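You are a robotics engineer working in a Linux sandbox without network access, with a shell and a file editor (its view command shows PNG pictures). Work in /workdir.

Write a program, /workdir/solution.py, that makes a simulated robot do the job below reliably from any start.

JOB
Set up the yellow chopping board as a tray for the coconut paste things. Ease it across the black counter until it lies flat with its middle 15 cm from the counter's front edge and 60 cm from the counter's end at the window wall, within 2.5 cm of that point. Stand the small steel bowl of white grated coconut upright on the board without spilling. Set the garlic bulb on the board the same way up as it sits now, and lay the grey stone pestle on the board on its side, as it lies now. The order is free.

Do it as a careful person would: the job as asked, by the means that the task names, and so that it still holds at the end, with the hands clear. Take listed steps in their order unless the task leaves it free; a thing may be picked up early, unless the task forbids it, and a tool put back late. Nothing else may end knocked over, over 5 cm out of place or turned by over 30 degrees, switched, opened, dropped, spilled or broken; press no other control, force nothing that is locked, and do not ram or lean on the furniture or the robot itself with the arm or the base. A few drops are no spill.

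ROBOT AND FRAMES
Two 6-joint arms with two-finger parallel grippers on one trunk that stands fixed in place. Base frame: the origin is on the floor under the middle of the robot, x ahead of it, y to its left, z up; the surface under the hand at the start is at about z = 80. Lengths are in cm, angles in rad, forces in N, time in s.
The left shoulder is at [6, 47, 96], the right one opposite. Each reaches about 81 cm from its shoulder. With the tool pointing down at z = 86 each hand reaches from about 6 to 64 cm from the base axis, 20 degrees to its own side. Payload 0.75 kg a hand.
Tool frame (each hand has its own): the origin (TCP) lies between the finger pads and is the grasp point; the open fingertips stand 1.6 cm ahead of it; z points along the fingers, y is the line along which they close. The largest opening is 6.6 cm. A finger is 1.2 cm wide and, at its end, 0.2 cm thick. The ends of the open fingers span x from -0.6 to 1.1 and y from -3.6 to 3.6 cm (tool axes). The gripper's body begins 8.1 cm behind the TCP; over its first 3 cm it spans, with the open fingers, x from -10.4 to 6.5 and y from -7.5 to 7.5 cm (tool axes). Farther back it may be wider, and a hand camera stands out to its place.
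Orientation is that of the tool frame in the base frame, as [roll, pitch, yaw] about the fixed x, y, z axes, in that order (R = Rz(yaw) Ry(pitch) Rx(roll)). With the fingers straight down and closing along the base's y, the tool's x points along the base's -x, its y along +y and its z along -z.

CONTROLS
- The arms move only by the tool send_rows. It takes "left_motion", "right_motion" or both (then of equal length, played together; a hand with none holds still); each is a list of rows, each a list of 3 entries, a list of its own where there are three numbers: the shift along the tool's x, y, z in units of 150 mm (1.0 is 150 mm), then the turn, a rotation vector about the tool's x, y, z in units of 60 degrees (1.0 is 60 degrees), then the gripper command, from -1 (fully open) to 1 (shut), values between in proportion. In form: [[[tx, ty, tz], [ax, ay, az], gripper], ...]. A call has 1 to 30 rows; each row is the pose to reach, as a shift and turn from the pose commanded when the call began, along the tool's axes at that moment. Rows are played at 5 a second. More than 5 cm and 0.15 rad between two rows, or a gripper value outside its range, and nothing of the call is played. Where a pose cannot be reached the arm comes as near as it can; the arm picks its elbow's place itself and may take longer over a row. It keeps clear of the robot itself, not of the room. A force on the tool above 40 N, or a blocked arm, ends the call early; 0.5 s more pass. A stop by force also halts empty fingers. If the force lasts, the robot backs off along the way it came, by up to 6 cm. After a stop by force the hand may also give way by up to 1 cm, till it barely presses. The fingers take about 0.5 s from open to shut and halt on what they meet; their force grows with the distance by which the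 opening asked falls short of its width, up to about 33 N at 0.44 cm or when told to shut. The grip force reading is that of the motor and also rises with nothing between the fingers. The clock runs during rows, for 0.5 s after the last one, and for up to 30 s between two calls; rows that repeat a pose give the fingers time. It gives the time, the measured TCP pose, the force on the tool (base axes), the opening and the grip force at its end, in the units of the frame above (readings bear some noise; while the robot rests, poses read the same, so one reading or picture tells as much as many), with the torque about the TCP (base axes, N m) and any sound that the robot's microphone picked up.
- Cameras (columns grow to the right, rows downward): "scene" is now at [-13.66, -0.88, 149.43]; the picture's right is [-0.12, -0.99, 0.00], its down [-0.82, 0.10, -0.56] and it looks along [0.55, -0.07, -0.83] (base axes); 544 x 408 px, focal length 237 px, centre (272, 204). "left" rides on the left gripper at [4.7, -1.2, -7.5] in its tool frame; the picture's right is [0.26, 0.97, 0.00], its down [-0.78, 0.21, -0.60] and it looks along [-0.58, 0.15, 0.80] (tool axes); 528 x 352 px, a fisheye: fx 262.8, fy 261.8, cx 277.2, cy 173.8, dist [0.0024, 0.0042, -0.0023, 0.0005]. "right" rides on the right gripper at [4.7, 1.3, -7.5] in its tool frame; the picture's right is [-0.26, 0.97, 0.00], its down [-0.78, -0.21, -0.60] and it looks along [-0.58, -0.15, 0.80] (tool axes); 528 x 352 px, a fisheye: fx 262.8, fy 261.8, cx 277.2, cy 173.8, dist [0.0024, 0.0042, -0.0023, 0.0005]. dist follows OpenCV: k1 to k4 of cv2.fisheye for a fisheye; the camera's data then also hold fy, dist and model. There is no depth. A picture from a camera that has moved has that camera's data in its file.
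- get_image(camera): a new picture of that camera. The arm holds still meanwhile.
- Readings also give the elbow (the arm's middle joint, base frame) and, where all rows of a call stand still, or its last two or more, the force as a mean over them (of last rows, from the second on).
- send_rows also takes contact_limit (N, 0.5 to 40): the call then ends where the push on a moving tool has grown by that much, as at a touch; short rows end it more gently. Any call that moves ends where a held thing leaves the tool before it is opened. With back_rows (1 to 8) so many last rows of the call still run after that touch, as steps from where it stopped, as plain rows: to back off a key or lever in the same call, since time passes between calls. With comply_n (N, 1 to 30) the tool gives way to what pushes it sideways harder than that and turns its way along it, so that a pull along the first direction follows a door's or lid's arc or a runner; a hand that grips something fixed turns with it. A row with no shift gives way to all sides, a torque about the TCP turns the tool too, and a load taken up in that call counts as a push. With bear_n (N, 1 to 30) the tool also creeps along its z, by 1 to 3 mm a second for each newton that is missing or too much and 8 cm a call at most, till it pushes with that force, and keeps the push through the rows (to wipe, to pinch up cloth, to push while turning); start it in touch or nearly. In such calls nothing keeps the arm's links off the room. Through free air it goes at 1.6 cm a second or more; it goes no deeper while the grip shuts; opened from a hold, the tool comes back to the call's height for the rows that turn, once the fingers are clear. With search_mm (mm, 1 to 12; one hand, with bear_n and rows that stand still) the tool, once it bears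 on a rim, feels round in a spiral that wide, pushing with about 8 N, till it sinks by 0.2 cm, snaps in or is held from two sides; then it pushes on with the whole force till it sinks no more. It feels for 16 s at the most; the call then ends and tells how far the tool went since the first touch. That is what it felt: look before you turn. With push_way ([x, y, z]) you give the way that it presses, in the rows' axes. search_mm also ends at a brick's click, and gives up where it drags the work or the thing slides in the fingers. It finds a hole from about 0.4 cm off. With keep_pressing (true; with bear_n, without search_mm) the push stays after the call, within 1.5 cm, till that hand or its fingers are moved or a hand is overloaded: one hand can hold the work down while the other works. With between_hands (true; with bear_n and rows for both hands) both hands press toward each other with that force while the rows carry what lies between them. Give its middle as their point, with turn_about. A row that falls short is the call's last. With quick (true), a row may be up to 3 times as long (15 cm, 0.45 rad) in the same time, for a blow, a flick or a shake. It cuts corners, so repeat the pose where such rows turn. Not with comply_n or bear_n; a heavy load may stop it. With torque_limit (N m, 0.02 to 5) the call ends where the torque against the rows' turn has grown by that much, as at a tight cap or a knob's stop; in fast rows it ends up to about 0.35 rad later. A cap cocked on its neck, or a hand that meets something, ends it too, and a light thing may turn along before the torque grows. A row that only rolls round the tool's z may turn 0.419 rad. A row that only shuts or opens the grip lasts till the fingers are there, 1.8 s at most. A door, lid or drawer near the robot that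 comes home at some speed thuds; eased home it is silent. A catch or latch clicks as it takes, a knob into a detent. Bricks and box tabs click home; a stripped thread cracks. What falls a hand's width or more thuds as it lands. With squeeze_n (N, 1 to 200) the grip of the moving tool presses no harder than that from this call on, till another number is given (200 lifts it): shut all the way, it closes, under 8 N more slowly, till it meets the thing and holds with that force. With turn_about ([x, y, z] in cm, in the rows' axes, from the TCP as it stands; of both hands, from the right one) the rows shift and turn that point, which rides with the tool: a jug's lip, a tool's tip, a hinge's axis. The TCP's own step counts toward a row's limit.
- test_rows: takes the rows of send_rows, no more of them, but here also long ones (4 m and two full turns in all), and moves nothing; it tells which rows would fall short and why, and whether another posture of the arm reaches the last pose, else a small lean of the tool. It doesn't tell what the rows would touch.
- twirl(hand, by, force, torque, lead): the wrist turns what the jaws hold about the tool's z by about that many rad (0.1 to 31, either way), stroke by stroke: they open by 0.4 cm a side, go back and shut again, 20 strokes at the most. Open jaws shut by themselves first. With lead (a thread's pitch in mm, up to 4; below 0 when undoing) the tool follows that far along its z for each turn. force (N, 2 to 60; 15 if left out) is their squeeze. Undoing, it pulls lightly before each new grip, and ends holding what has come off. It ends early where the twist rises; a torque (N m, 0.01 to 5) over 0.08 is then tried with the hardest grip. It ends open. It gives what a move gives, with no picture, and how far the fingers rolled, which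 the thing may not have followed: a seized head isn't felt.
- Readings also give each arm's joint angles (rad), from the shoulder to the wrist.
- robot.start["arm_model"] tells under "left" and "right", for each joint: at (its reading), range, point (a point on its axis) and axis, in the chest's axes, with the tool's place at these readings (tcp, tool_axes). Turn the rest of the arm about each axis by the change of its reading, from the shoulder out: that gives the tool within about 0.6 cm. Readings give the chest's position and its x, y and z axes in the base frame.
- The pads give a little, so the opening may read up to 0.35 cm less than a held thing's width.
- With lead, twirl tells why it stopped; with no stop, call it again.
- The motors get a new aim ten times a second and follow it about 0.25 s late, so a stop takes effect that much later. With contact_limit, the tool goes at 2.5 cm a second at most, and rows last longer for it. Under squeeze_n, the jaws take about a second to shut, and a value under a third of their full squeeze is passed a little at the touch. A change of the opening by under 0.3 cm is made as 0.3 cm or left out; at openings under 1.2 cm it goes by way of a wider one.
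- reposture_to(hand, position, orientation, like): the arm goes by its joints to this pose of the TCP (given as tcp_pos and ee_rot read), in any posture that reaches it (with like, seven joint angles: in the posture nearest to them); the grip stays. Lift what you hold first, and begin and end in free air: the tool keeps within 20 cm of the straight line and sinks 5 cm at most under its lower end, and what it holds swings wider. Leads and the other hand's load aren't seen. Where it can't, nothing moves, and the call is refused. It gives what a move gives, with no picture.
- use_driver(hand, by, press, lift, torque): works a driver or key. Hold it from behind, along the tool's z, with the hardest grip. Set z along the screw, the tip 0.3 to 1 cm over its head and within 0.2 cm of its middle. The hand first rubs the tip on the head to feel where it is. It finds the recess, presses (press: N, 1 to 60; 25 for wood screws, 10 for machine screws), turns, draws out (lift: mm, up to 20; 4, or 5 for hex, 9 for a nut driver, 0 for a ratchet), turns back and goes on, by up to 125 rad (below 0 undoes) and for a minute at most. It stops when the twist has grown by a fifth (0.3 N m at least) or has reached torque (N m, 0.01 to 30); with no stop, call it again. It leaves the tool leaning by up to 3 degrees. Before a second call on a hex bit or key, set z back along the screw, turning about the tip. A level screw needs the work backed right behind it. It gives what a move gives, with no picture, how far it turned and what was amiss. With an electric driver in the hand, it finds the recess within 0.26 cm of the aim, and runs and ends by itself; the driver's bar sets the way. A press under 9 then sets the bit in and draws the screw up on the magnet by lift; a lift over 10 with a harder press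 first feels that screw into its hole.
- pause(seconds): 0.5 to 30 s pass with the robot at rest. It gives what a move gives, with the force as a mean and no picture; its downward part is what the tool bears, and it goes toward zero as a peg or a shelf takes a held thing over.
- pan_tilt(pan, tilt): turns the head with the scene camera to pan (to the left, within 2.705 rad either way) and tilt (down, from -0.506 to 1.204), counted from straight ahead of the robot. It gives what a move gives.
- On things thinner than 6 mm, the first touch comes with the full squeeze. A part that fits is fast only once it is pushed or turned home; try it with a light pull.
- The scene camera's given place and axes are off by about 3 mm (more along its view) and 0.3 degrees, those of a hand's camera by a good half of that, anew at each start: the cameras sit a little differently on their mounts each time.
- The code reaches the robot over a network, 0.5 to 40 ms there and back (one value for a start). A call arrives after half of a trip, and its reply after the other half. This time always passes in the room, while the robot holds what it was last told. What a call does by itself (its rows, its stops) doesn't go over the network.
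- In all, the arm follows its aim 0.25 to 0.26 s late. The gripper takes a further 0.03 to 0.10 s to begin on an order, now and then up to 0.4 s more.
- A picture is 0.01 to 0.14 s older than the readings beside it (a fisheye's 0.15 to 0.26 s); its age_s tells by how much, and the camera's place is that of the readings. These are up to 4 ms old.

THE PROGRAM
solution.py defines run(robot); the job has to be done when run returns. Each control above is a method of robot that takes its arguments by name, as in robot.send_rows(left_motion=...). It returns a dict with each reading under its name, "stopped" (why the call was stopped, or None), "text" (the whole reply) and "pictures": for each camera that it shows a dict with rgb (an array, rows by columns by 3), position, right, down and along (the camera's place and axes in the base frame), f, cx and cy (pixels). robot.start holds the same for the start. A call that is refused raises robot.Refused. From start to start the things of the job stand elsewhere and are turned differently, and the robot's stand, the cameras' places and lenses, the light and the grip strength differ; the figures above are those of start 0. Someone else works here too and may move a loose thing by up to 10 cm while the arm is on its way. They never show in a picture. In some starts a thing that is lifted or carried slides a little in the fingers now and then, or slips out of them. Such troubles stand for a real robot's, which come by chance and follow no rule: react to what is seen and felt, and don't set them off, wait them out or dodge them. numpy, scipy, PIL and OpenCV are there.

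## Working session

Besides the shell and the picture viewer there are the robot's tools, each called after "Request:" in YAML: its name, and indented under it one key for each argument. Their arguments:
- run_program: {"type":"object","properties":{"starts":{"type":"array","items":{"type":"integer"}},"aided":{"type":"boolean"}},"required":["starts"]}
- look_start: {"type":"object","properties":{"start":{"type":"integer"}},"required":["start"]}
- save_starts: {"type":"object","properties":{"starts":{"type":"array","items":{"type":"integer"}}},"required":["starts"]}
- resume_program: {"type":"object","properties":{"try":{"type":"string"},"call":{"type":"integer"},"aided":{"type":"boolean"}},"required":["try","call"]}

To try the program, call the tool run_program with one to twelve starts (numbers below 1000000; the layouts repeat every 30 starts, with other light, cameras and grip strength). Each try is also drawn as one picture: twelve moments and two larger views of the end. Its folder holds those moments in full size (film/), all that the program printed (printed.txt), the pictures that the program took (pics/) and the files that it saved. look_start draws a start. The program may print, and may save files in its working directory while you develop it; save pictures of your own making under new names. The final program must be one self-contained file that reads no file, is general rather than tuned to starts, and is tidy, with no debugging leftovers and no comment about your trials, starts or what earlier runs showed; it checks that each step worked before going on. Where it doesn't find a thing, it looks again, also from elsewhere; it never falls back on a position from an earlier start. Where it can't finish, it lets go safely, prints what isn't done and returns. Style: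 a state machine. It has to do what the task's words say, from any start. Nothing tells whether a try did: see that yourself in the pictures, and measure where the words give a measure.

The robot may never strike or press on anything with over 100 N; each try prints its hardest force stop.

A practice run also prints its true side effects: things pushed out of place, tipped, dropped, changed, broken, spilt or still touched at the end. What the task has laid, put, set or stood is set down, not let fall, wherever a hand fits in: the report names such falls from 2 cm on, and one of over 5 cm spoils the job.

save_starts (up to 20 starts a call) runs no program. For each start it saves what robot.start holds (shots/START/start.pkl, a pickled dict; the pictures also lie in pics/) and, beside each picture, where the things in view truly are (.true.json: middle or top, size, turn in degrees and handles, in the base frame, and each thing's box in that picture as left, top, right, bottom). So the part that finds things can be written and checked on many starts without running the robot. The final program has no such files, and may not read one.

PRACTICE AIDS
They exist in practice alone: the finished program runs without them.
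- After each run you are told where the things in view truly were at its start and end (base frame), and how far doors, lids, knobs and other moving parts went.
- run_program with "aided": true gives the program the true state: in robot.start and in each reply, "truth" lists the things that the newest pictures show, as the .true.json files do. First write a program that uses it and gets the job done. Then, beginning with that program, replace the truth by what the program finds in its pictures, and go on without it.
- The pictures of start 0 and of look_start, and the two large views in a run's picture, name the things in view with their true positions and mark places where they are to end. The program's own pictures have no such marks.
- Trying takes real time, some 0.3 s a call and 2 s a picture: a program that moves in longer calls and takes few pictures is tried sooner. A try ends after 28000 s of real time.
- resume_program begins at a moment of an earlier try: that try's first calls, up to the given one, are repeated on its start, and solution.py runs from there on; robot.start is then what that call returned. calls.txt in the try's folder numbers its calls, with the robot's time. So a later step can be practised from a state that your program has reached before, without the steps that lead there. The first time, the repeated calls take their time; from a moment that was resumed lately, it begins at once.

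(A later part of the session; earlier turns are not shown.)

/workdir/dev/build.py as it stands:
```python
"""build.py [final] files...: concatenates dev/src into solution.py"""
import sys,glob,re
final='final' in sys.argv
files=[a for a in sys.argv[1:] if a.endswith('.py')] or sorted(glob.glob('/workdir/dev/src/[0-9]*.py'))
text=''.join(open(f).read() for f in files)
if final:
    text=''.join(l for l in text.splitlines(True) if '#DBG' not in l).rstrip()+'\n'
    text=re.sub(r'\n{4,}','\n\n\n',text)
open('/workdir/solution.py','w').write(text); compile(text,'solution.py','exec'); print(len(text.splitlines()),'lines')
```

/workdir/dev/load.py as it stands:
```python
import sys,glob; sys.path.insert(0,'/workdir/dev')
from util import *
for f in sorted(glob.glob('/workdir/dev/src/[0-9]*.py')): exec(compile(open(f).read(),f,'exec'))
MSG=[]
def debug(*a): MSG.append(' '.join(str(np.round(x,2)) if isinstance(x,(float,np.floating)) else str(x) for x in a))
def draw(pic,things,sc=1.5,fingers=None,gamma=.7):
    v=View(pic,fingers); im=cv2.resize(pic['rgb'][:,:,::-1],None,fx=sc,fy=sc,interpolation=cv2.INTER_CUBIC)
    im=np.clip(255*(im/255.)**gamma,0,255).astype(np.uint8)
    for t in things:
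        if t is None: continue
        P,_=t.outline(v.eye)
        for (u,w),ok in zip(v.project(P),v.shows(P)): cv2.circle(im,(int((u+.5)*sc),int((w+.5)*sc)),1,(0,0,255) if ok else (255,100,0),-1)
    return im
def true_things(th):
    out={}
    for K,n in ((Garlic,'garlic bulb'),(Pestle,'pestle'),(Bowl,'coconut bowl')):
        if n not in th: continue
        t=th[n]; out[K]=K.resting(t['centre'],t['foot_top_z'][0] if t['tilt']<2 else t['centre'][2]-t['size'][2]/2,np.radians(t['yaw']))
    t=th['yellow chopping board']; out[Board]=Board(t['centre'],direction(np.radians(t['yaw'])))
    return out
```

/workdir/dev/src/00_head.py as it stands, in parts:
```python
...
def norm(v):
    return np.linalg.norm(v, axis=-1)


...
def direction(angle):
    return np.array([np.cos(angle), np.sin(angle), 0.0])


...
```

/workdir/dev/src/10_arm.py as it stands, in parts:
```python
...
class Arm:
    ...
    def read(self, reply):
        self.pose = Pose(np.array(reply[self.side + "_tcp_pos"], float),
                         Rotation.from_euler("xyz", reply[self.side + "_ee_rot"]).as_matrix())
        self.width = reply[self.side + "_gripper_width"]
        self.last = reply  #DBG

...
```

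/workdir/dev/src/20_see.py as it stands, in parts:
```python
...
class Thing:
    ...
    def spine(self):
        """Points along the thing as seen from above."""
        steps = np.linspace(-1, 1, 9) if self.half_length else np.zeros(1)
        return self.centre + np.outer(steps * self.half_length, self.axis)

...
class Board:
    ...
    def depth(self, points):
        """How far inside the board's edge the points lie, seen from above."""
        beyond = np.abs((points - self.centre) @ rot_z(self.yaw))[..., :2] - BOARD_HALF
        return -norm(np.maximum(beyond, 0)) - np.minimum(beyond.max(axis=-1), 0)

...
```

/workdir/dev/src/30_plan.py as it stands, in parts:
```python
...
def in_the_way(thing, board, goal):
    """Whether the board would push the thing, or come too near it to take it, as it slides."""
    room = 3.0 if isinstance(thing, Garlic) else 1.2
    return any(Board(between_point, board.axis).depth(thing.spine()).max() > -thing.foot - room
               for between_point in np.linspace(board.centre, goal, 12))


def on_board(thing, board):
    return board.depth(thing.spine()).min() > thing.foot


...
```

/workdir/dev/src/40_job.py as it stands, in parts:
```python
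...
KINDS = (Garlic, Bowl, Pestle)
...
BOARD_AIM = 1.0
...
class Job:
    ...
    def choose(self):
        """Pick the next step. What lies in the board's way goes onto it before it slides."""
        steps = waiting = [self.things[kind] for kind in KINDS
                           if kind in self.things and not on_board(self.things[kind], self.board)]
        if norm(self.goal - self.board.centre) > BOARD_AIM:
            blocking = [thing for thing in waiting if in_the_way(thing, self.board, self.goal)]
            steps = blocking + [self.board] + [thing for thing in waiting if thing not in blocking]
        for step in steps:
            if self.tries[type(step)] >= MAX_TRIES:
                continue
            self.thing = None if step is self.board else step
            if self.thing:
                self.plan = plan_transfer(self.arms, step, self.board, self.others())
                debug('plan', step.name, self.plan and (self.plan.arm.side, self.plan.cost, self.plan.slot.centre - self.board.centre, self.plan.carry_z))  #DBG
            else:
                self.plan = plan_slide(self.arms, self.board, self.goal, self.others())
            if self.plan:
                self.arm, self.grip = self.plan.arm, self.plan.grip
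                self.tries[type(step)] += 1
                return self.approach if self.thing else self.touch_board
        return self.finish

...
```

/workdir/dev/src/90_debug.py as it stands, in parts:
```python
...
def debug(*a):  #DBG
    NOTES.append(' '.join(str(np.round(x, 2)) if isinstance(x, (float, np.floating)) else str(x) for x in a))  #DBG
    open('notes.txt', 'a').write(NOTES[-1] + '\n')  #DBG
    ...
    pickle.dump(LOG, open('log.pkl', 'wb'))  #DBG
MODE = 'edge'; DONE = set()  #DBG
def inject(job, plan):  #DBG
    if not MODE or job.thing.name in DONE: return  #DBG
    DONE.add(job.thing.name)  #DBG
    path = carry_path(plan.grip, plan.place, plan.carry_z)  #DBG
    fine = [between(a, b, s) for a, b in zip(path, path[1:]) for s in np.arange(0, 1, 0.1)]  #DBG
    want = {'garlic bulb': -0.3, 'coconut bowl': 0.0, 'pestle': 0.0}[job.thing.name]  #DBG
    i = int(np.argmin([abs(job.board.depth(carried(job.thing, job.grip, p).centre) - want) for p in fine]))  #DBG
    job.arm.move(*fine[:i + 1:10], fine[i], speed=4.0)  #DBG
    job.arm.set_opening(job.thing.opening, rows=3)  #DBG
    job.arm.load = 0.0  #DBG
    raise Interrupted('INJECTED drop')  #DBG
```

Request:
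run_program:
  starts: [60,61,63,64]
  aided: true

```text
start 60: the program ran to its end; ended at 231 s after 156 calls; force stops 0; side effects: none; picture: runs/013_start60/film.png
truly, at the start (base frame, cm): yellow chopping board middle [35.7, 1.6, 80.4], turned 0.0 degrees; counter front strip top [38.0, 40.0, 80.0], turned -90.0 degrees; coconut bowl middle [46.5, -27.9, 82.1], turned 18.0 degrees; garlic bulb middle [52.7, 5.8, 82.1], turned -44.0 degrees; pestle middle [28.6, 29.4, 81.9], turned -87.0 degrees; trivet middle [33.6, -49.0, 80.9], turned -90.0 degrees; green plastic basin middle [69.1, -7.5, 85.6], turned -90.0 degrees; serving spoon middle [52.6, 30.0, 81.1], turned 86.0 degrees; right burner knob middle [65.7, 20.6, 86.8], turned to 0.0 degrees (shut 0.0, open 180.0)
truly, at the end (base frame, cm): yellow chopping board middle [39.7, -5.1, 80.4], turned 0.0 degrees; counter front strip top [38.0, 40.0, 80.0], turned -90.0 degrees; coconut bowl middle [38.0, -11.9, 83.0], turned 59.0 degrees; garlic bulb middle [45.2, -3.5, 83.0], turned -44.0 degrees; pestle middle [39.8, 4.0, 82.7], turned 2.0 degrees; trivet middle [33.6, -49.0, 80.9], turned -90.0 degrees; blender plug middle [55.0, -63.8, 96.0], turned -180.0 degrees; serving spoon middle [52.6, 30.0, 81.1], turned 86.0 degrees; blender speed dial middle [65.7, -46.0, 88.5], turned to 0.0 degrees (shut 0.0, open 120.0); left burner knob middle [65.7, 55.0, 86.8], turned to 0.0 degrees (shut 0.0, open 180.0); blender cord middle [64.6, -58.7, 82.4]; grocery cupboard drawer middle [54.3, -40.0, 67.8], slid to 0.0 (shut 0.0, open 59.5); small steel bowl middle [72.1, 43.4, 93.3], turned -90.0 degrees; wooden spatula middle [72.4, 53.9, 99.5], turned 39.0 degrees; blender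 jug middle [75.0, -48.5, 105.3], turned -90.0 degrees
truly, parts that move: right burner knob turns from 0 (shut) to 180 (open) degrees: 0 at the start, 0 to 0 on the way, 0 at the end; blender speed dial turns from 0 (shut) to 120 (open) degrees: 0 at the start, 0 to 0 on the way, 0 at the end; grocery cupboard drawer slides from 0 (shut) to 595 (open) mm: 0 at the start, 0 to 0 on the way, 0 at the end; left burner knob turns from 0 (shut) to 180 (open) degrees: 0 at the start, 0 to 0 on the way, 0 at the end
carry: INJECTED drop
carry: INJECTED drop
carry: INJECTED drop
The tray is set.

start 61: the program ran to its end; ended at 236 s after 164 calls; force stops 0; side effects: none; picture: runs/013_start61/film.png
truly, at the start (base frame, cm): yellow chopping board middle [40.2, 10.3, 80.4], turned 0.0 degrees; counter front strip top [43.0, 40.0, 80.0], turned -90.0 degrees; coconut bowl middle [61.9, -29.3, 82.1], turned -61.0 degrees; garlic bulb middle [61.0, 2.5, 82.1], turned 146.0 degrees; pestle middle [41.1, 32.4, 81.9], turned -31.0 degrees; trivet middle [41.1, -49.0, 80.9], turned -90.0 degrees; right burner knob middle [70.7, 20.6, 86.8], turned to 0.0 degrees (shut 0.0, open 180.0); serving spoon middle [60.1, 30.0, 81.1], turned 86.0 degrees
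truly, at the end (base frame, cm): yellow chopping board middle [44.9, -5.0, 80.4], turned -1.0 degrees; counter front strip top [43.0, 40.0, 80.0], turned -90.0 degrees; coconut bowl middle [42.8, -11.5, 83.0], turned -18.0 degrees; garlic bulb middle [50.0, -3.0, 83.0], turned 152.0 degrees; pestle middle [43.6, 3.0, 82.8], turned -2.0 degrees; trivet middle [41.1, -49.0, 80.9], turned -90.0 degrees; blender plug middle [60.0, -63.8, 96.0], turned -180.0 degrees; serving spoon middle [60.1, 30.0, 81.1], turned 86.0 degrees; blender speed dial middle [70.7, -46.0, 88.5], turned to 0.0 degrees (shut 0.0, open 120.0); left burner knob middle [70.7, 55.0, 86.8], turned to 0.0 degrees (shut 0.0, open 180.0); blender cord middle [69.6, -58.7, 82.4]; grocery cupboard drawer middle [59.3, -40.0, 67.8], slid to 0.0 (shut 0.0, open 59.5)
truly, parts that move: right burner knob turns from 0 (shut) to 180 (open) degrees: 0 at the start, 0 to 0 on the way, 0 at the end; left burner knob turns from 0 (shut) to 180 (open) degrees: 0 at the start, 0 to 0 on the way, 0 at the end; grocery cupboard drawer slides from 0 (shut) to 595 (open) mm: 0 at the start, 0 to 0 on the way, 0 at the end; blender speed dial turns from 0 (shut) to 120 (open) degrees: 0 at the start, 0 to 0 on the way, 0 at the end; right vessel cupboard door turns from 0 (shut) to 108 (open) degrees: 0 at the start, 0 to 0 on the way, 0 at the end
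carry: INJECTED drop
carry: INJECTED drop
carry: INJECTED drop
The tray is set.

start 63: the program ran to its end; ended at 230 s after 157 calls; force stops 0; side effects: none; picture: runs/013_start63/film.png
truly, at the start (base frame, cm): yellow chopping board middle [37.9, 5.8, 80.4], turned 0.0 degrees; counter front strip top [43.0, 40.0, 80.0], turned -90.0 degrees; coconut bowl middle [38.8, -28.8, 82.1], turned -145.0 degrees; garlic bulb middle [58.9, -10.0, 82.1], turned 97.0 degrees; pestle middle [45.8, 34.0, 81.9], turned -130.0 degrees; serving spoon middle [58.5, 30.0, 81.1], turned 86.0 degrees; right burner knob middle [70.7, 20.6, 86.8], turned to 0.0 degrees (shut 0.0, open 180.0)
truly, at the end (base frame, cm): yellow chopping board middle [44.8, -4.8, 80.4], turned -1.0 degrees; counter front strip top [43.0, 40.0, 80.0], turned -90.0 degrees; coconut bowl middle [42.7, -10.8, 83.0], turned -121.0 degrees; garlic bulb middle [51.5, -4.1, 83.0], turned 101.0 degrees; pestle middle [45.7, 5.9, 82.6], turned -175.0 degrees; trivet middle [39.5, -49.0, 80.9], turned -90.0 degrees; blender plug middle [60.0, -63.8, 96.0], turned 180.0 degrees; serving spoon middle [58.5, 30.0, 81.1], turned 86.0 degrees; blender speed dial middle [70.7, -46.0, 88.5], turned to 0.0 degrees (shut 0.0, open 120.0); left burner knob middle [70.7, 55.0, 86.8], turned to 0.0 degrees (shut 0.0, open 180.0); blender cord middle [69.6, -58.7, 82.4]; grocery cupboard drawer middle [59.3, -40.0, 67.8], slid to 0.0 (shut 0.0, open 59.5)
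truly, parts that move: right burner knob turns from 0 (shut) to 180 (open) degrees: 0 at the start, 0 to 0 on the way, 0 at the end; grocery cupboard drawer slides from 0 (shut) to 595 (open) mm: 0 at the start, 0 to 0 on the way, 0 at the end; blender speed dial turns from 0 (shut) to 120 (open) degrees: 0 at the start, 0 to 0 on the way, 0 at the end; left burner knob turns from 0 (shut) to 180 (open) degrees: 0 at the start, 0 to 0 on the way, 0 at the end
carry: INJECTED drop
carry: INJECTED drop
carry: INJECTED drop
The tray is set.

start 64: the program ran to its end; ended at 241 s after 162 calls; force stops 0; side effects: none; picture: runs/013_start64/film.png
truly, at the start (base frame, cm): yellow chopping board middle [38.6, 10.2, 80.4], turned 0.0 degrees; counter front strip top [43.0, 40.0, 80.0], turned -90.0 degrees; coconut bowl middle [58.5, -29.8, 82.1], turned 115.0 degrees; garlic bulb middle [57.6, 6.7, 82.1], turned -152.0 degrees; pestle middle [44.8, 34.2, 81.9], turned -124.0 degrees; trivet middle [39.9, -49.0, 80.9], turned -90.0 degrees; serving spoon middle [58.9, 30.0, 81.1], turned 86.0 degrees; right burner knob middle [70.7, 20.6, 86.8], turned to 0.0 degrees (shut 0.0, open 180.0)
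truly, at the end (base frame, cm): yellow chopping board middle [44.9, -6.2, 80.4], turned -1.0 degrees; counter front strip top [43.0, 40.0, 80.0], turned -90.0 degrees; coconut bowl middle [44.0, -13.0, 83.0], turned 155.0 degrees; garlic bulb middle [50.2, -5.8, 83.0], turned -151.0 degrees; pestle middle [45.9, 1.5, 82.8], turned 180.0 degrees; trivet middle [39.9, -49.0, 80.9], turned -90.0 degrees; blender plug middle [60.0, -63.8, 96.0], turned 180.0 degrees; serving spoon middle [58.9, 30.0, 81.1], turned 86.0 degrees; blender speed dial middle [70.7, -46.0, 88.5], turned to 0.0 degrees (shut 0.0, open 120.0); left burner knob middle [70.7, 55.0, 86.8], turned to 0.0 degrees (shut 0.0, open 180.0); blender cord middle [69.6, -58.7, 82.4]; grocery cupboard drawer middle [59.3, -40.0, 67.8], slid to 0.0 (shut 0.0, open 59.5)
truly, parts that move: right burner knob turns from 0 (shut) to 180 (open) degrees: 0 at the start, 0 to 0 on the way, 0 at the end; left burner knob turns from 0 (shut) to 180 (open) degrees: 0 at the start, 0 to 0 on the way, 0 at the end; grocery cupboard drawer slides from 0 (shut) to 595 (open) mm: 0 at the start, 0 to 0 on the way, 0 at the end; blender speed dial turns from 0 (shut) to 120 (open) degrees: 0 at the start, 0 to 0 on the way, 0 at the end; right vessel cupboard door turns from 0 (shut) to 108 (open) degrees: 0 at the start, 0 to 0 on the way, 0 at the end
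carry: INJECTED drop
carry: INJECTED drop
carry: INJECTED drop
The tray is set.
```

```bash
cd /workdir/dev; python summ.py 013; for s in 60 61 63 64; do echo == $s; grep -A14 INJECTED ../runs/013_start$s/notes.txt | grep -E "^(PIC|survey|plan)" | cut -c1-220; done
```

```text
013_start60 GGSCCPP Fmax24 minm g0.97 b0.81 p0.79 | board [-0.3 -0.1] y0 g[5.5 1.6]t0/1 b[-1.7 -6.8]t0/5 p[0.1 9.1]t54/56
     TROUBLE carry INJECTED drop
     TROUBLE carry INJECTED drop
     TROUBLE carry INJECTED drop
013_start61 SGGCCPP Fmax32 minm g0.93 b0.90 p0.82 | board [-0.1 0. ] y-1 g[5.1 2.1]t0/1 b[-2. -6.5]t0/3 p[-1.4 8. ]t0/3
     TROUBLE carry INJECTED drop
     TROUBLE carry INJECTED drop
     TROUBLE carry INJECTED drop
013_start63 GGSCCPP Fmax24 minm g0.90 b0.78 p0.73 | board [-0.2 0.2] y-1 g[6.7 0.8]t0/1 b[-2. -6.]t0/4 p[0.7 10.7]t90/90
     TROUBLE carry INJECTED drop
     TROUBLE carry INJECTED drop
     TROUBLE carry INJECTED drop
013_start64 GGSCCPP Fmax23 minm g0.92 b0.75 p0.63 | board [-0.1 -1.2] y-1 g[5.3 0.5]t0/27 b[-0.8 -6.8]t0/15 p[0.9 7.7]t0/4
     TROUBLE carry INJECTED drop
     TROUBLE carry INJECTED drop
     TROUBLE carry INJECTED drop
== 60
PIC 7 scene scene yell[35.7, 1.6, 80.4]y0t0 garl[46.1, 3.5, 83.0]y-39t0 pest[28.6, 29.4, 81.9]y-87t0 coco[46.5, -27.9, 82.1]y18t0
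survey (array([35.58,  1.95]), np.float64(-0.1)) [('coco', array([ 46.06, -27.43]), 1.81), ('pest', array([28.6 , 30.12]), 1.81), ('garl', array([46.86,  3.94]), 1.99)]
plan garlic bulb ('left', np.float64(0.5569248699239853), array([6.  , 0.99, 1.5 ]), 82.10000000000001)
PIC 28 scene scene yell[39.7, -5.1, 80.4]y0t0 garl[45.2, -3.5, 83.0]y-44t0 pest[28.6, 29.4, 81.9]y-87t0 coco[42.0, -19.4, 83.0]y38t0
survey (array([39.69, -4.57]), np.float64(-0.0)) [('coco', array([ 41.53, -19.02]), 1.75), ('pest', array([28.6 , 30.15]), 1.81), ('garl', array([45.18, -3.09]), 1.89)]
plan coconut bowl ('right', np.float64(0.18893065115179125), array([-2. , -8. ,  4.2]), 82.10000000000001)
PIC 46 scene scene yell[39.7, -5.1, 80.4]y0t0 garl[45.2, -3.5, 83.0]y-44t0 pest[37.6, 19.2, 81.8]y5t54 coco[38.0, -11.9, 83.0]y59t0
survey (array([39.69, -4.71]), np.float64(-0.1)) [('coco', array([ 37.44, -11.45]), 1.92), ('pest', array([37.91, 19.81]), 1.92), ('garl', array([45.22, -3.13]), 1.89)]
plan pestle ('left', np.float64(0.10190777181654931), array([0.02, 9.  , 1.65]), 82.10000000000001)
== 61
PIC 11 scene scene yell[44.9, -5.0, 80.4]y-1t0 garl[54.3, -1.5, 83.0]y150t0 pest[41.1, 32.4, 81.9]y-31t0 coco[61.9, -29.3, 82.1]y-61t0
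survey (array([44.42, -4.8 ]), np.float64(-0.2)) [('coco', array([ 61.17, -28.93]), 1.83), ('pest', array([40.52, 32.46]), 1.86), ('garl', array([54.2 , -1.35]), 1.94)]
plan garlic bulb ('right', np.float64(0.98747424212723), array([6.  , 0.98, 1.5 ]), 82.10000000000001)
PIC 29 scene scene yell[44.9, -5.0, 80.4]y-1t0 garl[50.0, -3.0, 83.0]y152t0 pest[41.1, 32.4, 81.9]y-31t0 coco[51.1, -18.9, 83.0]y-37t0
survey (array([44.44, -4.66]), np.float64(-0.2)) [('coco', array([ 50.32, -18.63]), 1.83), ('pest', array([40.54, 32.45]), 1.86), ('garl', array([49.51, -2.81]), 1.76)]
plan coconut bowl ('right', np.float64(0.19975666601135794), array([-2.03, -7.99,  4.2 ]), 82.10000000000001)
PIC 47 scene scene yell[44.9, -5.0, 80.4]y-1t0 garl[50.0, -3.0, 83.0]y152t0 pest[43.0, 9.3, 82.8]y-11t3 coco[42.8, -11.5, 83.0]y-18t0
survey (array([44.45, -5.07]), np.float64(-0.1)) [('coco', array([ 41.85, -11.3 ]), 1.77), ('pest', array([42.79,  9.6 ]), 1.86), ('garl', array([49.5 , -2.79]), 1.76)]
plan pestle ('left', np.float64(0.3793278352226393), array([0.02, 9.  , 1.65]), 82.10000000000001)
== 63
PIC 7 scene scene yell[37.9, 5.8, 80.4]y0t0 garl[47.7, 1.9, 83.0]y101t0 pest[45.8, 34.0, 81.9]y-130t0 coco[38.8, -28.8, 82.1]y-145t0
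survey (array([37.83,  6.31]), np.float64(-0.2)) [('coco', array([ 38.43, -28.02]), 1.67), ('pest', array([46.36, 35.25]), 1.89), ('garl', array([48.83,  2.46]), 1.98)]
plan garlic bulb ('left', np.float64(0.5979438468532646), array([6.  , 0.98, 1.5 ]), 82.10000000000001)
PIC 28 scene scene yell[44.8, -4.8, 80.4]y-1t0 garl[51.5, -4.1, 83.0]y101t0 pest[45.8, 34.0, 81.9]y-130t0 coco[40.6, -18.3, 83.0]y-125t0
survey (array([44.88, -3.97]), np.float64(-0.8)) [('coco', array([ 40.19, -17.68]), 1.72), ('pest', array([46.34, 35.22]), 1.87), ('garl', array([51.92, -3.63]), 1.97)]
plan coconut bowl ('right', np.float64(0.14610148863042466), array([-2.11, -7.97,  4.2 ]), 82.10000000000001)
PIC 46 scene scene yell[44.8, -4.8, 80.4]y-1t0 garl[51.5, -4.1, 83.0]y101t0 pest[46.7, 15.0, 81.7]y175t90 coco[42.7, -10.8, 83.0]y-121t0
survey (array([44.89, -4.16]), np.float64(-0.8)) [('coco', array([ 42.29, -10.22]), 1.85), ('pest', array([47.23, 15.33]), 1.85), ('garl', array([51.96, -3.62]), 1.96)]
plan pestle ('left', np.float64(0.20795052929828756), array([0.12, 9.  , 1.65]), 82.10000000000001)
== 64
PIC 7 scene scene yell[38.6, 10.2, 80.4]y0t0 garl[50.4, 8.0, 82.6]y-143t27 pest[44.8, 34.2, 81.9]y-124t0 coco[58.5, -29.8, 82.1]y115t0
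survey (array([39.1, 10.2]), np.float64(0.5)) [('coco', array([ 59.54, -29.76]), 1.73), ('pest', array([45.51, 34.94]), 1.82), ('garl', array([51.83,  8.45]), 1.76)]
plan garlic bulb ('left', np.float64(0.5415630575854689), array([5.99, 1.06, 1.5 ]), 82.10000000000001)
PIC 28 scene scene yell[44.9, -6.2, 80.4]y-1t0 garl[50.2, -5.8, 83.0]y-151t0 pest[44.8, 34.2, 81.9]y-124t0 coco[50.9, -21.9, 82.9]y138t15
survey (array([45.77, -6.06]), np.float64(-0.2)) [('coco', array([ 52.59, -22.62]), 1.41), ('pest', array([45.51, 34.94]), 1.82), ('garl', array([51.41, -5.6 ]), 1.84)]
plan coconut bowl ('right', np.float64(0.21924320325668284), array([-2.03, -7.99,  4.2 ]), 82.10000000000001)
PIC 46 scene scene yell[44.9, -6.2, 80.4]y-1t0 garl[50.2, -5.8, 83.0]y-151t0 pest[46.0, 7.7, 82.8]y180t0 coco[44.0, -13.0, 83.0]y155t0
survey (array([45.79, -6.42]), np.float64(-0.4)) [('coco', array([ 44.48, -12.85]), 1.75), ('pest', array([46.99,  8.04]), 1.82), ('garl', array([51.37, -5.52]), 1.8)]
plan pestle ('left', np.float64(0.46058332094328824), array([0.06, 9.  , 1.65]), 82.10000000000001)
```

```bash
cd /workdir/dev; grep -h "^plan" ../runs/01[0-3]*/notes.txt | awk '{print $2, $NF}' | sort | uniq -c
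python - <<'E'
s=open('src/90_debug.py').read()
s=s.replace("MODE = 'edge'","MODE = 'stale'").replace("if not MODE or job.thing.name in DONE","if MODE != 'edge' or job.thing.name in DONE")
s+='''RNG = np.random.default_rng()  #DBG
def inject_stale(job):  #DBG
    if MODE != 'stale': return  #DBG
    steps = [t for t in (job.things.get(k) for k in KINDS) if t and not on_board(t, job.board)]  #DBG
    if norm(job.goal - job.board.centre) > BOARD_AIM: steps = [t for t in steps if in_the_way(t, job.board, job.goal)] + [job.board]  #DBG
    if not steps or steps[0].name in DONE: return  #DBG
    t = steps[0]; DONE.add(t.name); c = t.centre.copy()  #DBG
    for _ in range(50):  #DBG
        t.centre = c + RNG.uniform(2, 10) * direction(RNG.uniform(0, 7))  #DBG
        if t is job.board or (job.board.depth(t.spine()).max() < -t.girth and t.centre[0] < job.goal[0] + 19): break  #DBG
    debug('BOARD INJECTED stale', t.name, t.centre - c)  #DBG
'''
open('src/90_debug.py','w').write(s)
s=open('src/40_job.py').read()
s=s.replace('''        steps = waiting = [self.things[kind]''','''        inject_stale(self)  #DBG
        steps = waiting = [self.things[kind]''')
open('src/40_job.py','w').write(s)
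E
python build.py
```

```text
     31 coconut 82.10000000000001)
     31 garlic 82.10000000000001)
     33 pestle 82.10000000000001)
1162 lines
```

Request:
run_program:
  starts: [66,71,72,74,75]
  aided: true

```text
start 66: the program ran to its end; ended at 157 s after 105 calls; force stops 0; side effects: none; picture: runs/014_start66/film.png
truly, at the start (base frame, cm): yellow chopping board middle [34.8, -1.0, 80.4], turned 0.0 degrees; counter front strip top [38.0, 40.0, 80.0], turned -90.0 degrees; coconut bowl middle [40.8, -30.4, 82.1], turned -149.0 degrees; garlic bulb middle [53.9, -7.3, 82.1], turned 144.0 degrees; pestle middle [33.7, 27.3, 81.9], turned -90.0 degrees; right burner knob middle [65.7, 20.6, 86.8], turned to 0.0 degrees (shut 0.0, open 180.0); serving spoon middle [54.6, 30.0, 81.1], turned 86.0 degrees; trivet middle [35.6, -49.0, 80.9], turned -90.0 degrees; green plastic basin middle [71.1, -7.5, 85.6], turned -90.0 degrees; potato middle [73.3, -4.5, 82.5], turned -70.0 degrees
truly, at the end (base frame, cm): yellow chopping board middle [39.5, -4.4, 80.4], turned 4.0 degrees; counter front strip top [38.0, 40.0, 80.0], turned -90.0 degrees; coconut bowl middle [37.7, -12.6, 83.0], turned -113.0 degrees; garlic bulb middle [45.2, -4.1, 83.0], turned 151.0 degrees; pestle middle [40.9, 4.2, 82.8], turned 8.0 degrees; trivet middle [35.6, -49.0, 80.9], turned -90.0 degrees; blender plug middle [55.0, -63.8, 96.0], turned -180.0 degrees; serving spoon middle [54.6, 30.0, 81.1], turned 86.0 degrees; blender speed dial middle [65.7, -46.0, 88.5], turned to 0.0 degrees (shut 0.0, open 120.0); left burner knob middle [65.7, 55.0, 86.8], turned to 0.0 degrees (shut 0.0, open 180.0); blender cord middle [64.6, -58.7, 82.4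]; small steel bowl middle [72.1, 43.4, 93.3], turned -90.0 degrees; grocery cupboard drawer middle [54.3, -40.0, 67.8], slid to 0.0 (shut 0.0, open 59.5); wooden spatula middle [72.4, 53.9, 99.5], turned 39.0 degrees; blender jug middle [75.0, -48.5, 105.3], turned -90.0 degrees
truly, parts that move: right burner knob turns from 0 (shut) to 180 (open) degrees: 0 at the start, 0 to 0 on the way, 0 at the end; left burner knob turns from 0 (shut) to 180 (open) degrees: 0 at the start, 0 to 0 on the way, 0 at the end; blender speed dial turns from 0 (shut) to 120 (open) degrees: 0 at the start, 0 to 0 on the way, 0 at the end; grocery cupboard drawer slides from 0 (shut) to 595 (open) mm: 0 at the start, 0 to 0 on the way, 0 at the end
approach: the coconut bowl is not where it was
The tray is set.

start 71: the program ran to its end; ended at 169 s after 114 calls; force stops 0; side effects: none; picture: runs/014_start71/film.png
truly, at the start (base frame, cm): yellow chopping board middle [34.8, 2.8, 80.4], turned 0.0 degrees; counter front strip top [38.0, 40.0, 80.0], turned -90.0 degrees; coconut bowl middle [39.1, -30.9, 82.1], turned 7.0 degrees; garlic bulb middle [52.6, -0.4, 82.1], turned -145.0 degrees; pestle middle [42.9, 30.4, 81.9], turned -80.0 degrees; serving spoon middle [52.7, 30.0, 81.1], turned 86.0 degrees; right burner knob middle [65.7, 20.6, 86.8], turned to 0.0 degrees (shut 0.0, open 180.0)
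truly, at the end (base frame, cm): yellow chopping board middle [39.5, -4.6, 80.4], turned 5.0 degrees; counter front strip top [38.0, 40.0, 80.0], turned -90.0 degrees; coconut bowl middle [38.5, -12.6, 83.0], turned 37.0 degrees; garlic bulb middle [45.2, -2.7, 83.0], turned -146.0 degrees; pestle middle [37.8, 4.2, 82.8], turned 8.0 degrees; trivet middle [33.7, -49.0, 80.9], turned -90.0 degrees; blender plug middle [55.0, -63.8, 96.0], turned -180.0 degrees; serving spoon middle [52.7, 30.0, 81.1], turned 86.0 degrees; blender speed dial middle [65.7, -46.0, 88.5], turned to 0.0 degrees (shut 0.0, open 120.0); left burner knob middle [65.7, 55.0, 86.8], turned to 0.0 degrees (shut 0.0, open 180.0); blender cord middle [64.6, -58.7, 82.4]; small steel bowl middle [72.1, 43.4, 93.3], turned -90.0 degrees; grocery cupboard drawer middle [54.3, -40.0, 67.8], slid to 0.0 (shut 0.0, open 59.5); wooden spatula middle [72.4, 53.9, 99.5], turned 39.0 degrees; blender jug middle [75.0, -48.5, 105.3], turned -90.0 degrees
truly, parts that move: right burner knob turns from 0 (shut) to 180 (open) degrees: 0 at the start, 0 to 0 on the way, 0 at the end; left burner knob turns from 0 (shut) to 180 (open) degrees: 0 at the start, 0 to 0 on the way, 0 at the end; grocery cupboard drawer slides from 0 (shut) to 595 (open) mm: 0 at the start, 0 to 0 on the way, 0 at the end; blender speed dial turns from 0 (shut) to 120 (open) degrees: 0 at the start, 0 to 0 on the way, 0 at the end
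approach: the garlic bulb is not where it was
carry: something has been moved
approach: the coconut bowl is not where it was
The tray is set.

start 72: the program ran to its end; ended at 173 s after 112 calls; force stops 0; side effects: none; picture: runs/014_start72/film.png
truly, at the start (base frame, cm): yellow chopping board middle [30.3, 6.0, 80.4], turned 0.0 degrees; counter front strip top [33.0, 40.0, 80.0], turned -90.0 degrees; coconut bowl middle [32.0, -29.5, 82.1], turned 141.0 degrees; garlic bulb middle [50.9, -5.6, 82.1], turned -119.0 degrees; pestle middle [33.6, 30.3, 81.9], turned 26.0 degrees; right burner knob middle [60.7, 20.6, 86.8], turned to 0.0 degrees (shut 0.0, open 180.0); serving spoon middle [50.0, 30.0, 81.1], turned 86.0 degrees; green plastic basin middle [66.5, -7.5, 85.6], turned -90.0 degrees; trivet middle [31.0, -49.0, 80.9], turned -90.0 degrees; potato middle [68.7, -4.5, 82.5], turned -70.0 degrees; steel pot lid middle [77.4, 19.3, 107.4], turned -90.0 degrees; blender speed dial middle [60.7, -46.0, 88.5], turned to 0.0 degrees (shut 0.0, open 120.0)
truly, at the end (base frame, cm): yellow chopping board middle [35.2, -5.3, 80.4], turned 0.0 degrees; counter front strip top [33.0, 40.0, 80.0], turned -90.0 degrees; coconut bowl middle [33.4, -12.4, 83.0], turned 164.0 degrees; garlic bulb middle [41.1, -4.4, 83.0], turned -111.0 degrees; pestle middle [35.1, 2.9, 82.8], turned -1.0 degrees; trivet middle [31.0, -49.0, 80.9], turned -90.0 degrees; serving spoon middle [50.0, 30.0, 81.1], turned 86.0 degrees; blender speed dial middle [60.7, -46.0, 88.5], turned to 0.0 degrees (shut 0.0, open 120.0); left burner knob middle [60.7, 55.0, 86.8], turned to 0.0 degrees (shut 0.0, open 180.0); blender cord middle [59.6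, -58.7, 82.4]; wooden spatula middle [67.4, 53.9, 99.5], turned 39.0 degrees; small steel bowl middle [67.1, 43.4, 93.3], turned -90.0 degrees; blender jug middle [70.0, -48.5, 105.3], turned -90.0 degrees; blender lid middle [70.0, -46.0, 116.2], turned -90.0 degrees; blender middle [70.0, -46.0, 87.5], turned -90.0 degrees; red frying pan middle [69.9, 59.6, 97.8], turned 155.0 degrees
truly, parts that move: right burner knob turns from 0 (shut) to 180 (open) degrees: 0 at the start, 0 to 0 on the way, 0 at the end; blender speed dial turns from 0 (shut) to 120 (open) degrees: 0 at the start, 0 to 0 on the way, 0 at the end; left burner knob turns from 0 (shut) to 180 (open) degrees: 0 at the start, 0 to 0 on the way, 0 at the end
touch_board: something has been moved
approach: the coconut bowl is not where it was
The tray is set.

start 74: the program ran to its end; ended at 164 s after 107 calls; force stops 0; side effects: none; picture: runs/014_start74/film.png
truly, at the start (base frame, cm): yellow chopping board middle [37.3, 0.9, 80.4], turned 0.0 degrees; counter front strip top [38.0, 40.0, 80.0], turned -90.0 degrees; coconut bowl middle [54.1, -33.9, 82.1], turned 156.0 degrees; garlic bulb middle [54.1, 1.5, 82.1], turned -159.0 degrees; pestle middle [44.5, 36.3, 81.9], turned -112.0 degrees; trivet middle [35.2, -49.0, 80.9], turned -90.0 degrees; green plastic basin middle [70.7, -7.5, 85.6], turned -90.0 degrees; right burner knob middle [65.7, 20.6, 86.8], turned to 0.0 degrees (shut 0.0, open 180.0)
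truly, at the end (base frame, cm): yellow chopping board middle [39.8, -5.2, 80.4], turned 1.0 degrees; counter front strip top [38.0, 40.0, 80.0], turned -90.0 degrees; coconut bowl middle [38.6, -13.8, 83.0], turned -167.0 degrees; garlic bulb middle [45.1, -5.2, 83.0], turned -146.0 degrees; pestle middle [39.5, 3.3, 82.8], turned -179.0 degrees; trivet middle [35.2, -49.0, 80.9], turned -90.0 degrees; blender plug middle [55.0, -63.8, 96.0], turned -180.0 degrees; serving spoon middle [54.2, 30.0, 81.1], turned 86.0 degrees; blender speed dial middle [65.7, -46.0, 88.5], turned to 0.0 degrees (shut 0.0, open 120.0); left burner knob middle [65.7, 55.0, 86.8], turned to 0.0 degrees (shut 0.0, open 180.0); blender cord middle [64.6, -58.7, 82.4]; grocery cupboard drawer middle [54.3, -40.0, 67.8], slid to 0.0 (shut 0.0, open 59.5); small steel bowl middle [72.1, 43.4, 93.3], turned -90.0 degrees; wooden spatula middle [72.4, 53.9, 99.5], turned 39.0 degrees; blender jug middle [75.0, -48.5, 105.3], turned -90.0 degrees
truly, parts that move: right burner knob turns from 0 (shut) to 180 (open) degrees: 0 at the start, 0 to 0 on the way, 0 at the end; blender speed dial turns from 0 (shut) to 120 (open) degrees: 0 at the start, 0 to 0 on the way, 0 at the end; grocery cupboard drawer slides from 0 (shut) to 595 (open) mm: 0 at the start, 0 to 0 on the way, 0 at the end; left burner knob turns from 0 (shut) to 180 (open) degrees: 0 at the start, 0 to 0 on the way, 0 at the end
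approach: the coconut bowl is not where it was
The tray is set.

start 75: the program ran to its end; ended at 181 s after 121 calls; force stops 0; side effects: none; picture: runs/014_start75/film.png
truly, at the start (base frame, cm): yellow chopping board middle [33.6, 4.9, 80.4], turned 0.0 degrees; counter front strip top [38.0, 40.0, 80.0], turned -90.0 degrees; coconut bowl middle [35.3, -29.3, 82.1], turned -118.0 degrees; garlic bulb middle [49.2, 5.1, 82.1], turned -129.0 degrees; pestle middle [41.6, 31.2, 81.9], turned -157.0 degrees; right burner knob middle [65.7, 20.6, 86.8], turned to 0.0 degrees (shut 0.0, open 180.0); serving spoon middle [54.7, 30.0, 81.1], turned 86.0 degrees
truly, at the end (base frame, cm): yellow chopping board middle [39.5, -4.5, 80.4], turned 0.0 degrees; counter front strip top [38.0, 40.0, 80.0], turned -90.0 degrees; coconut bowl middle [38.8, -13.2, 83.0], turned -95.0 degrees; garlic bulb middle [45.9, -4.4, 83.0], turned -138.0 degrees; pestle middle [40.2, 4.3, 82.8], turned -180.0 degrees; trivet middle [35.7, -49.0, 80.9], turned -90.0 degrees; blender plug middle [55.0, -63.8, 96.0], turned 180.0 degrees; serving spoon middle [54.7, 30.0, 81.1], turned 86.0 degrees; blender speed dial middle [65.7, -46.0, 88.5], turned to 0.0 degrees (shut 0.0, open 120.0); left burner knob middle [65.7, 55.0, 86.8], turned to 0.0 degrees (shut 0.0, open 180.0); blender cord middle [64.6, -58.7, 82.4]; grocery cupboard drawer middle [54.3, -40.0, 67.8], slid to 0.0 (shut 0.0, open 59.5); small steel bowl middle [72.1, 43.4, 93.3], turned -90.0 degrees; wooden spatula middle [72.4, 53.9, 99.5], turned 39.0 degrees; blender jug middle [75.0, -48.5, 105.3], turned -90.0 degrees
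truly, parts that move: right burner knob turns from 0 (shut) to 180 (open) degrees: 0 at the start, 0 to 0 on the way, 0 at the end; left burner knob turns from 0 (shut) to 180 (open) degrees: 0 at the start, 0 to 0 on the way, 0 at the end; blender speed dial turns from 0 (shut) to 120 (open) degrees: 0 at the start, 0 to 0 on the way, 0 at the end; grocery cupboard drawer slides from 0 (shut) to 595 (open) mm: 0 at the start, 0 to 0 on the way, 0 at the end
touch_board: something has been moved
take: stopped in row 8 (left hand): the held thing left the tool; the commanded pose is now the measured one
The tray is set.
```

```bash
cd /workdir/dev; python summ.py 014; for s in 66 71 72 74 75; do echo == $s; grep -A12 INJECTED ../runs/014_start$s/notes.txt | grep -E "^(inspect|BOARD|gripped|TROUBLE)" | cut -c1-200; done
```

```text
014_start66 SGCCP Fmax28 minm g0.94 b0.16 p0.70 | board [-0.5 0.6] y4 g[5.7 -0.1]t0/0 b[-2.4 -8.1]t0/1 p[2. 8.5]t0/3
     BOARD INJECTED stale garlic bulb [ 3.44 -1.59  0.  ]
     BOARD INJECTED stale coconut bowl [7.77 0.69 0.  ]
     TROUBLE approach the coconut bowl is not where it was
     BOARD INJECTED stale pestle [-2.09  7.39  0.  ]
014_start71 GGPSCC Fmax23 minm g0.22 b0.29 p0.88 | board [-0.5 0.4] y5 g[5.8 1.4]t0/2 b[-1.7 -7.9]t0/9 p[-0.9 8.9]t0/6
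     BOARD INJECTED stale garlic bulb [ 2.15 -7.57  0.  ]
     TROUBLE approach the garlic bulb is not where it was
     BOARD INJECTED stale chopping board [-0.4   5.25  0.  ]
     TROUBLE carry something has been moved
     BOARD INJECTED stale coconut bowl [ 0.02 -5.99  0.  ]
     TROUBLE approach the coconut bowl is not where it was
014_start72 SSGCCP Fmax21 minm g0.94 b0.30 p0.78 | board [0.2 -0.3] y0 g[5.9 0.9]t0/0 b[-1.8 -7.1]t0/5 p[-0.1 8.2]t0/1
     BOARD INJECTED stale chopping board [-9.71 -0.59  0.  ]
     TROUBLE touch_board something has been moved
     BOARD INJECTED stale garlic bulb [2.04 7.36 0.  ]
     BOARD INJECTED stale coconut bowl [5.23 0.29 0.  ]
     TROUBLE approach the coconut bowl is not where it was
     BOARD INJECTED stale pestle [ 2.07 -0.65  0.  ]
014_start74 SGCCP Fmax27 minm g0.84 b0.12 p0.63 | board [-0.2 -0.2] y1 g[5.3 -0.1]t0/2 b[-1.3 -8.6]t0/2 p[-0.2 8.5]t0/1
     BOARD INJECTED stale garlic bulb [ 2.11 -0.07  0.  ]
     BOARD INJECTED stale coconut bowl [-5.96 -4.17  0.  ]
     TROUBLE approach the coconut bowl is not where it was
     BOARD INJECTED stale pestle [3.19 0.9  0.  ]
014_start75 GSSCPP Fmax31 minm g0.96 b0.82 p0.69 | board [-0.5 0.5] y0 g[6.4 0.1]t0/1 b[-0.7 -8.7]t0/3 p[0.7 8.8]t0/1
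     BOARD INJECTED stale garlic bulb [4.16 0.22 0.  ]
     BOARD INJECTED stale chopping board [2.82 0.72 0.  ]
     TROUBLE touch_board something has been moved
     BOARD INJECTED stale coconut bowl [0.63 2.31 0.  ]
     BOARD INJECTED stale pestle [ 4.54 -1.02  0.  ]
     STOPPED stopped in row 8 (left hand): the held thing left the tool; the comman [40.81 30.13 85.06] 0.0 134.6
     TROUBLE take stopped in row 8 (left hand): the held thing left the tool; the commanded pose is now the measured one
== 66
BOARD INJECTED stale garlic bulb [ 3.44 -1.59  0.  ]
BOARD INJECTED stale coconut bowl [7.77 0.69 0.  ]
inspect coconut bowl [ 46.7  -30.09  83.47] d [-1.41  0.27 -0.73] ax [0.06 0.04 1.  ] m 0.16 local [0.74 3.94 7.72]
TROUBLE approach the coconut bowl is not where it was
BOARD INJECTED stale pestle [-2.09  7.39  0.  ]
inspect pestle [33.34 29.65 81.95] d [ 1.59 -4.04  0.3 ] ax [-0.06 -0.99  0.16] m 0.7 local [-3.08  1.85  7.58]
inspect pestle [33.63 28.28 81.76] d [ 0.28 -1.36 -0.18] ax [-0.05 -0.99  0.1 ] m 0.93 local [-0.18  0.17  4.62]
inspect pestle [33.66 28.96 81.71] d [ 0.32 -0.69 -0.24] ax [-0.04 -0.99  0.14] m 0.83 local [ 1.72 -0.16  0.31]
== 71
BOARD INJECTED stale garlic bulb [ 2.15 -7.57  0.  ]
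inspect garlic bulb [55.49 -9.78 81.53] d [ 1.33 -2.32  0.03] ax [0.05 0.13 0.99] m 0.22 local [ 0.53 -2.59  7.15]
TROUBLE approach the garlic bulb is not where it was
BOARD INJECTED stale chopping board [-0.4   5.25  0.  ]
inspect pestle [42.53 31.11 81.54] d [ 0.08  0.04 -0.11] ax [ 0.11 -0.99 -0.02] m 0.99 local [ 1.02 -0.03  7.31]
inspect pestle [42.46 30.67 81.55] d [-0.07 -0.44  0.02] ax [ 0.1  -0.99 -0.  ] m 0.98 local [ 0.64 -0.17  4.13]
inspect pestle [42.56 30.19 81.34] d [ 0.03 -0.92 -0.2 ] ax [ 0.1  -0.99 -0.01] m 0.94 local [ 0.54 -0.03  0.76]
BOARD INJECTED stale coconut bowl [ 0.02 -5.99  0.  ]
inspect coconut bowl [ 37.73 -35.08  84.31] d [-0.65  1.24  0.11] ax [-0.03 -0.04  1.  ] m 0.29 local [1.25 5.13 7.1 ]
TROUBLE approach the coconut bowl is not where it was
== 72
BOARD INJECTED stale chopping board [-9.71 -0.59  0.  ]
TROUBLE touch_board something has been moved
BOARD INJECTED stale garlic bulb [2.04 7.36 0.  ]
BOARD INJECTED stale coconut bowl [5.23 0.29 0.  ]
inspect coconut bowl [ 35.27 -29.21  83.9 ] d [-1.47 -0.09 -0.3 ] ax [ 0.15 -0.06  0.99] m 0.3 local [0.46 4.14 7.3 ]
TROUBLE approach the coconut bowl is not where it was
BOARD INJECTED stale pestle [ 2.07 -0.65  0.  ]
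inspect pestle [32.94 29.98 81.84] d [-2.58  0.47  0.19] ax [ 0.9   0.44 -0.  ] m 0.91 local [3.18 1.52 6.73]
inspect pestle [32.73 30.19 81.9 ] d [-0.21  0.21  0.06] ax [0.89 0.46 0.01] m 0.96 local [0.88 0.33 4.08]
inspect pestle [33.22 30.65 81.67] d [ 0.28  0.66 -0.17] ax [ 0.88  0.47 -0.  ] m 0.99 local [ 0.38 -0.05  0.59]
== 74
BOARD INJECTED stale garlic bulb [ 2.11 -0.07  0.  ]
BOARD INJECTED stale coconut bowl [-5.96 -4.17  0.  ]
inspect coconut bowl [ 47.07 -38.65  84.39] d [-0.76 -0.77  0.19] ax [ 0.   -0.01  1.  ] m 0.12 local [-0.68  4.57  6.85]
TROUBLE approach the coconut bowl is not where it was
BOARD INJECTED stale pestle [3.19 0.9  0.  ]
inspect pestle [44.21 36.8  81.18] d [-3.24 -0.67 -0.47] ax [-0.35 -0.93  0.07] m 0.97 local [0.86 2.78 7.77]
inspect pestle [44.08 36.47 81.46] d [-0.14 -0.33  0.29] ax [-0.37 -0.93  0.02] m 0.9 local [-0.55 -0.07  4.42]
inspect pestle [44.16 36.33 81.68] d [-0.06 -0.47  0.5 ] ax [-0.36 -0.93  0.05] m 0.95 local [-1.02 -0.13  0.36]
== 75
BOARD INJECTED stale garlic bulb [4.16 0.22 0.  ]
inspect garlic bulb [49.18  4.83 81.5 ] d [-4.13 -0.13  0.  ] ax [-0.    0.02  1.  ] m 1.0 local [ 2.87 -2.73  6.09]
inspect garlic bulb [49.14  5.28 81.81] d [-0.04  0.45  0.31] ax [0.07 0.17 0.98] m 1.0 local [0.21 0.32 3.76]
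inspect garlic bulb [49.27  5.42 81.82] d [0.08 0.59 0.31] ax [0.09 0.14 0.99] m 0.99 local [0.55 0.21 0.58]
BOARD INJECTED stale chopping board [2.82 0.72 0.  ]
TROUBLE touch_board something has been moved
BOARD INJECTED stale coconut bowl [0.63 2.31 0.  ]
inspect coconut bowl [ 35.14 -28.86  84.7 ] d [-0.51 -1.8   0.5 ] ax [-0.04  0.02  1.  ] m 0.85 local [-1.1   4.13  6.61]
inspect coconut bowl [ 35.03 -28.78  84.76] d [-0.1   0.07  0.06] ax [-0.05  0.02  1.  ] m 0.9 local [0.06 5.06 3.82]
inspect coconut bowl [ 34.84 -28.54  84.66] d [-0.3   0.32 -0.05] ax [-0.02  0.02  1.  ] m 0.82 local [0.15 5.16 0.1 ]
BOARD INJECTED stale pestle [ 4.54 -1.02  0.  ]
inspect pestle [43.07 31.21 81.4 ] d [-3.56  1.37 -0.25] ax [-0.93 -0.35 -0.09] m 0.69 local [1.85 2.71 7.57]
inspect pestle [41.35 30.81 81.88] d [-1.72 -0.4   0.48] ax [-0.92 -0.39  0.05] m 0.95 local [0.7  0.11 3.6 ]
inspect pestle [41.14 30.95 81.84] d [-1.93 -0.26  0.44] ax [-0.92 -0.39  0.06] m 0.99 local [-0.89  0.17  0.57]
```

```bash
cd /workdir/dev; grep -A32 "INJECTED stale pestle" ../runs/014_start75/notes.txt | cut -c1-230; grep -n "left the tool" -B3 ../runs/014_start75/calls.txt | cut -c1-300
```

```text
BOARD INJECTED stale pestle [ 4.54 -1.02  0.  ]
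plan pestle ('left', np.float64(0.1560068882578662), array([-0.02,  9.  ,  1.65]), 82.10000000000001)
STATE approach
move left [44.74 29.06 89.07] err [-0.   -0.08  0.09] bias [-0.85 -0.84 -1.06] w 6.03 F [3.3, -0.7, 7.0] 125.2
PIC 29 left pestle yell[39.5, -4.5, 80.4]y0t0 garl[45.9, -4.3, 83.0]y-138t0 pest[41.6, 31.2, 81.9]y-157t0 coco[38.8, -13.2, 83.0]y-95t0
inspect pestle [43.07 31.21 81.4 ] d [-3.56  1.37 -0.25] ax [-0.93 -0.35 -0.09] m 0.69 local [1.85 2.71 7.57]
move left [41.6  30.67 85.71] err [-0.05  0.09 -0.17] bias [ 1.19  1.39 -0.04] w 6.03 F [14.6, -9.1, -3.7] 128.2
PIC 30 left pestle yell[39.5, -4.5, 80.4]y0t0 garl[45.9, -4.3, 83.0]y-138t0 pest[41.6, 31.2, 81.9]y-157t0 coco[38.8, -13.2, 83.0]y-95t0
inspect pestle [41.35 30.81 81.88] d [-1.72 -0.4   0.48] ax [-0.92 -0.39  0.05] m 0.95 local [0.7  0.11 3.6 ]
move left [40.43 30.42 82.38] err [-0.11  0.   -0.11] bias [0.97 2.14 1.96] w 6.03 F [0.3, 0.8, 5.2] 130.6
PIC 31 left pestle yell[39.5, -4.5, 80.4]y0t0 garl[45.9, -4.3, 83.0]y-138t0 pest[41.6, 31.2, 81.9]y-157t0 coco[38.8, -13.2, 83.0]y-95t0
inspect pestle [41.14 30.95 81.84] d [-1.93 -0.26  0.44] ax [-0.92 -0.39  0.06] m 0.99 local [-0.89  0.17  0.57]
STATE take
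gripped 2.99
PIC 32 left pestle yell[39.5, -4.5, 80.4]y0t0 garl[45.9, -4.3, 83.0]y-138t0 pest[41.7, 31.0, 81.9]y-157t1 coco[38.8, -13.2, 83.0]y-95t0
inspect pestle [41.2  30.71 82.05] d [ 0.06 -0.24  0.21] ax [-0.91 -0.4   0.09] m 0.89 local [-0.93 -0.1   0.3 ]
STOPPED stopped in row 8 (left hand): the held thing left the tool; the comman [40.81 30.13 85.06] 0.0 134.6
PIC 33 left stop yell[39.5, -4.5, 80.4]y0t0 garl[45.9, -4.3, 83.0]y-138t0 pest[41.9, 30.7, 81.9]y-155t0 coco[38.8, -13.2, 83.0]y-95t0
TROUBLE take stopped in row 8 (left hand): the held thing left the tool; the commanded pose is now the measured one
STATE recover
move left [39.9  29.83 91.07] err [ 0.21 -0.2   0.77] bias [0.97 2.14 1.96] w 5.96 F [1.3, 1.7, -10.5] 139.4
STATE survey
move left [40.11 29.63 94.  ] err [ 0.29 -0.08  0.75] bias [0.97 2.14 1.96] w 5.96 F [0.5, -0.5, -9.7] 140.7
move left [ 31.99  47.02 101.99] err [ 0.25 -0.23  0.33] bias [ 0.43 -3.87 -0.43] w 5.96 F [0.8, -1.0, -9.2] 143.0
PIC 34 scene scene yell[39.5, -4.5, 80.4]y0t0 garl[45.9, -4.3, 83.0]y-138t0 pest[41.9, 30.7, 81.9]y-155t0 coco[38.8, -13.2, 83.0]y-95t0
cand coconut bowl [([38.4, -13.4], 0.85, 0.99), ([69.1, -41.9], 0.33, 0.53), ([55.4, 36.1], 0.17, 0.38), ([74.0, 39.1], 0.19, 0.33)]
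cand pestle [([42.4, 30.2], 0.67, 0.88), ([42.4, 30.3], 0.91, 0.88), ([54.6, 34.9], 0.38, 0.66), ([54.2, 35.5], 0.33, 0.66), ([68.5, -49.1], 0.38, 0.56), ([68.2, -48.0], 0.34, 0.56), ([68.3, -45.0], 0.32, 0.54), ([68.0, -44.2], 0.
cand garlic bulb [([46.1, -4.6], 0.99, 1.0), ([55.5, 40.4], 0.66, 0.67), ([55.7, 37.2], 0.81, 0.64), ([72.6, -40.3], 0.0, 0.45)]
survey (array([39.65, -4.82]), np.float64(0.1)) [('coco', array([ 38.44, -13.41]), 1.85), ('pest', array([42.36, 30.35]), 1.79), ('garl', array([46.12, -4.62]), 1.99)]
STATE choose
plan pestle ('left', np.float64(0.17475134391982794), array([-0.02,  9.  ,  1.65]), 82.10000000000001)
STATE approach
move left [40.51 29.48 89.07] err [-0.17  0.09 -0.01] bias [-0.52 -4.41  6.82] w 5.96 F [3.0, -0.6, 6.0] 148.2
```

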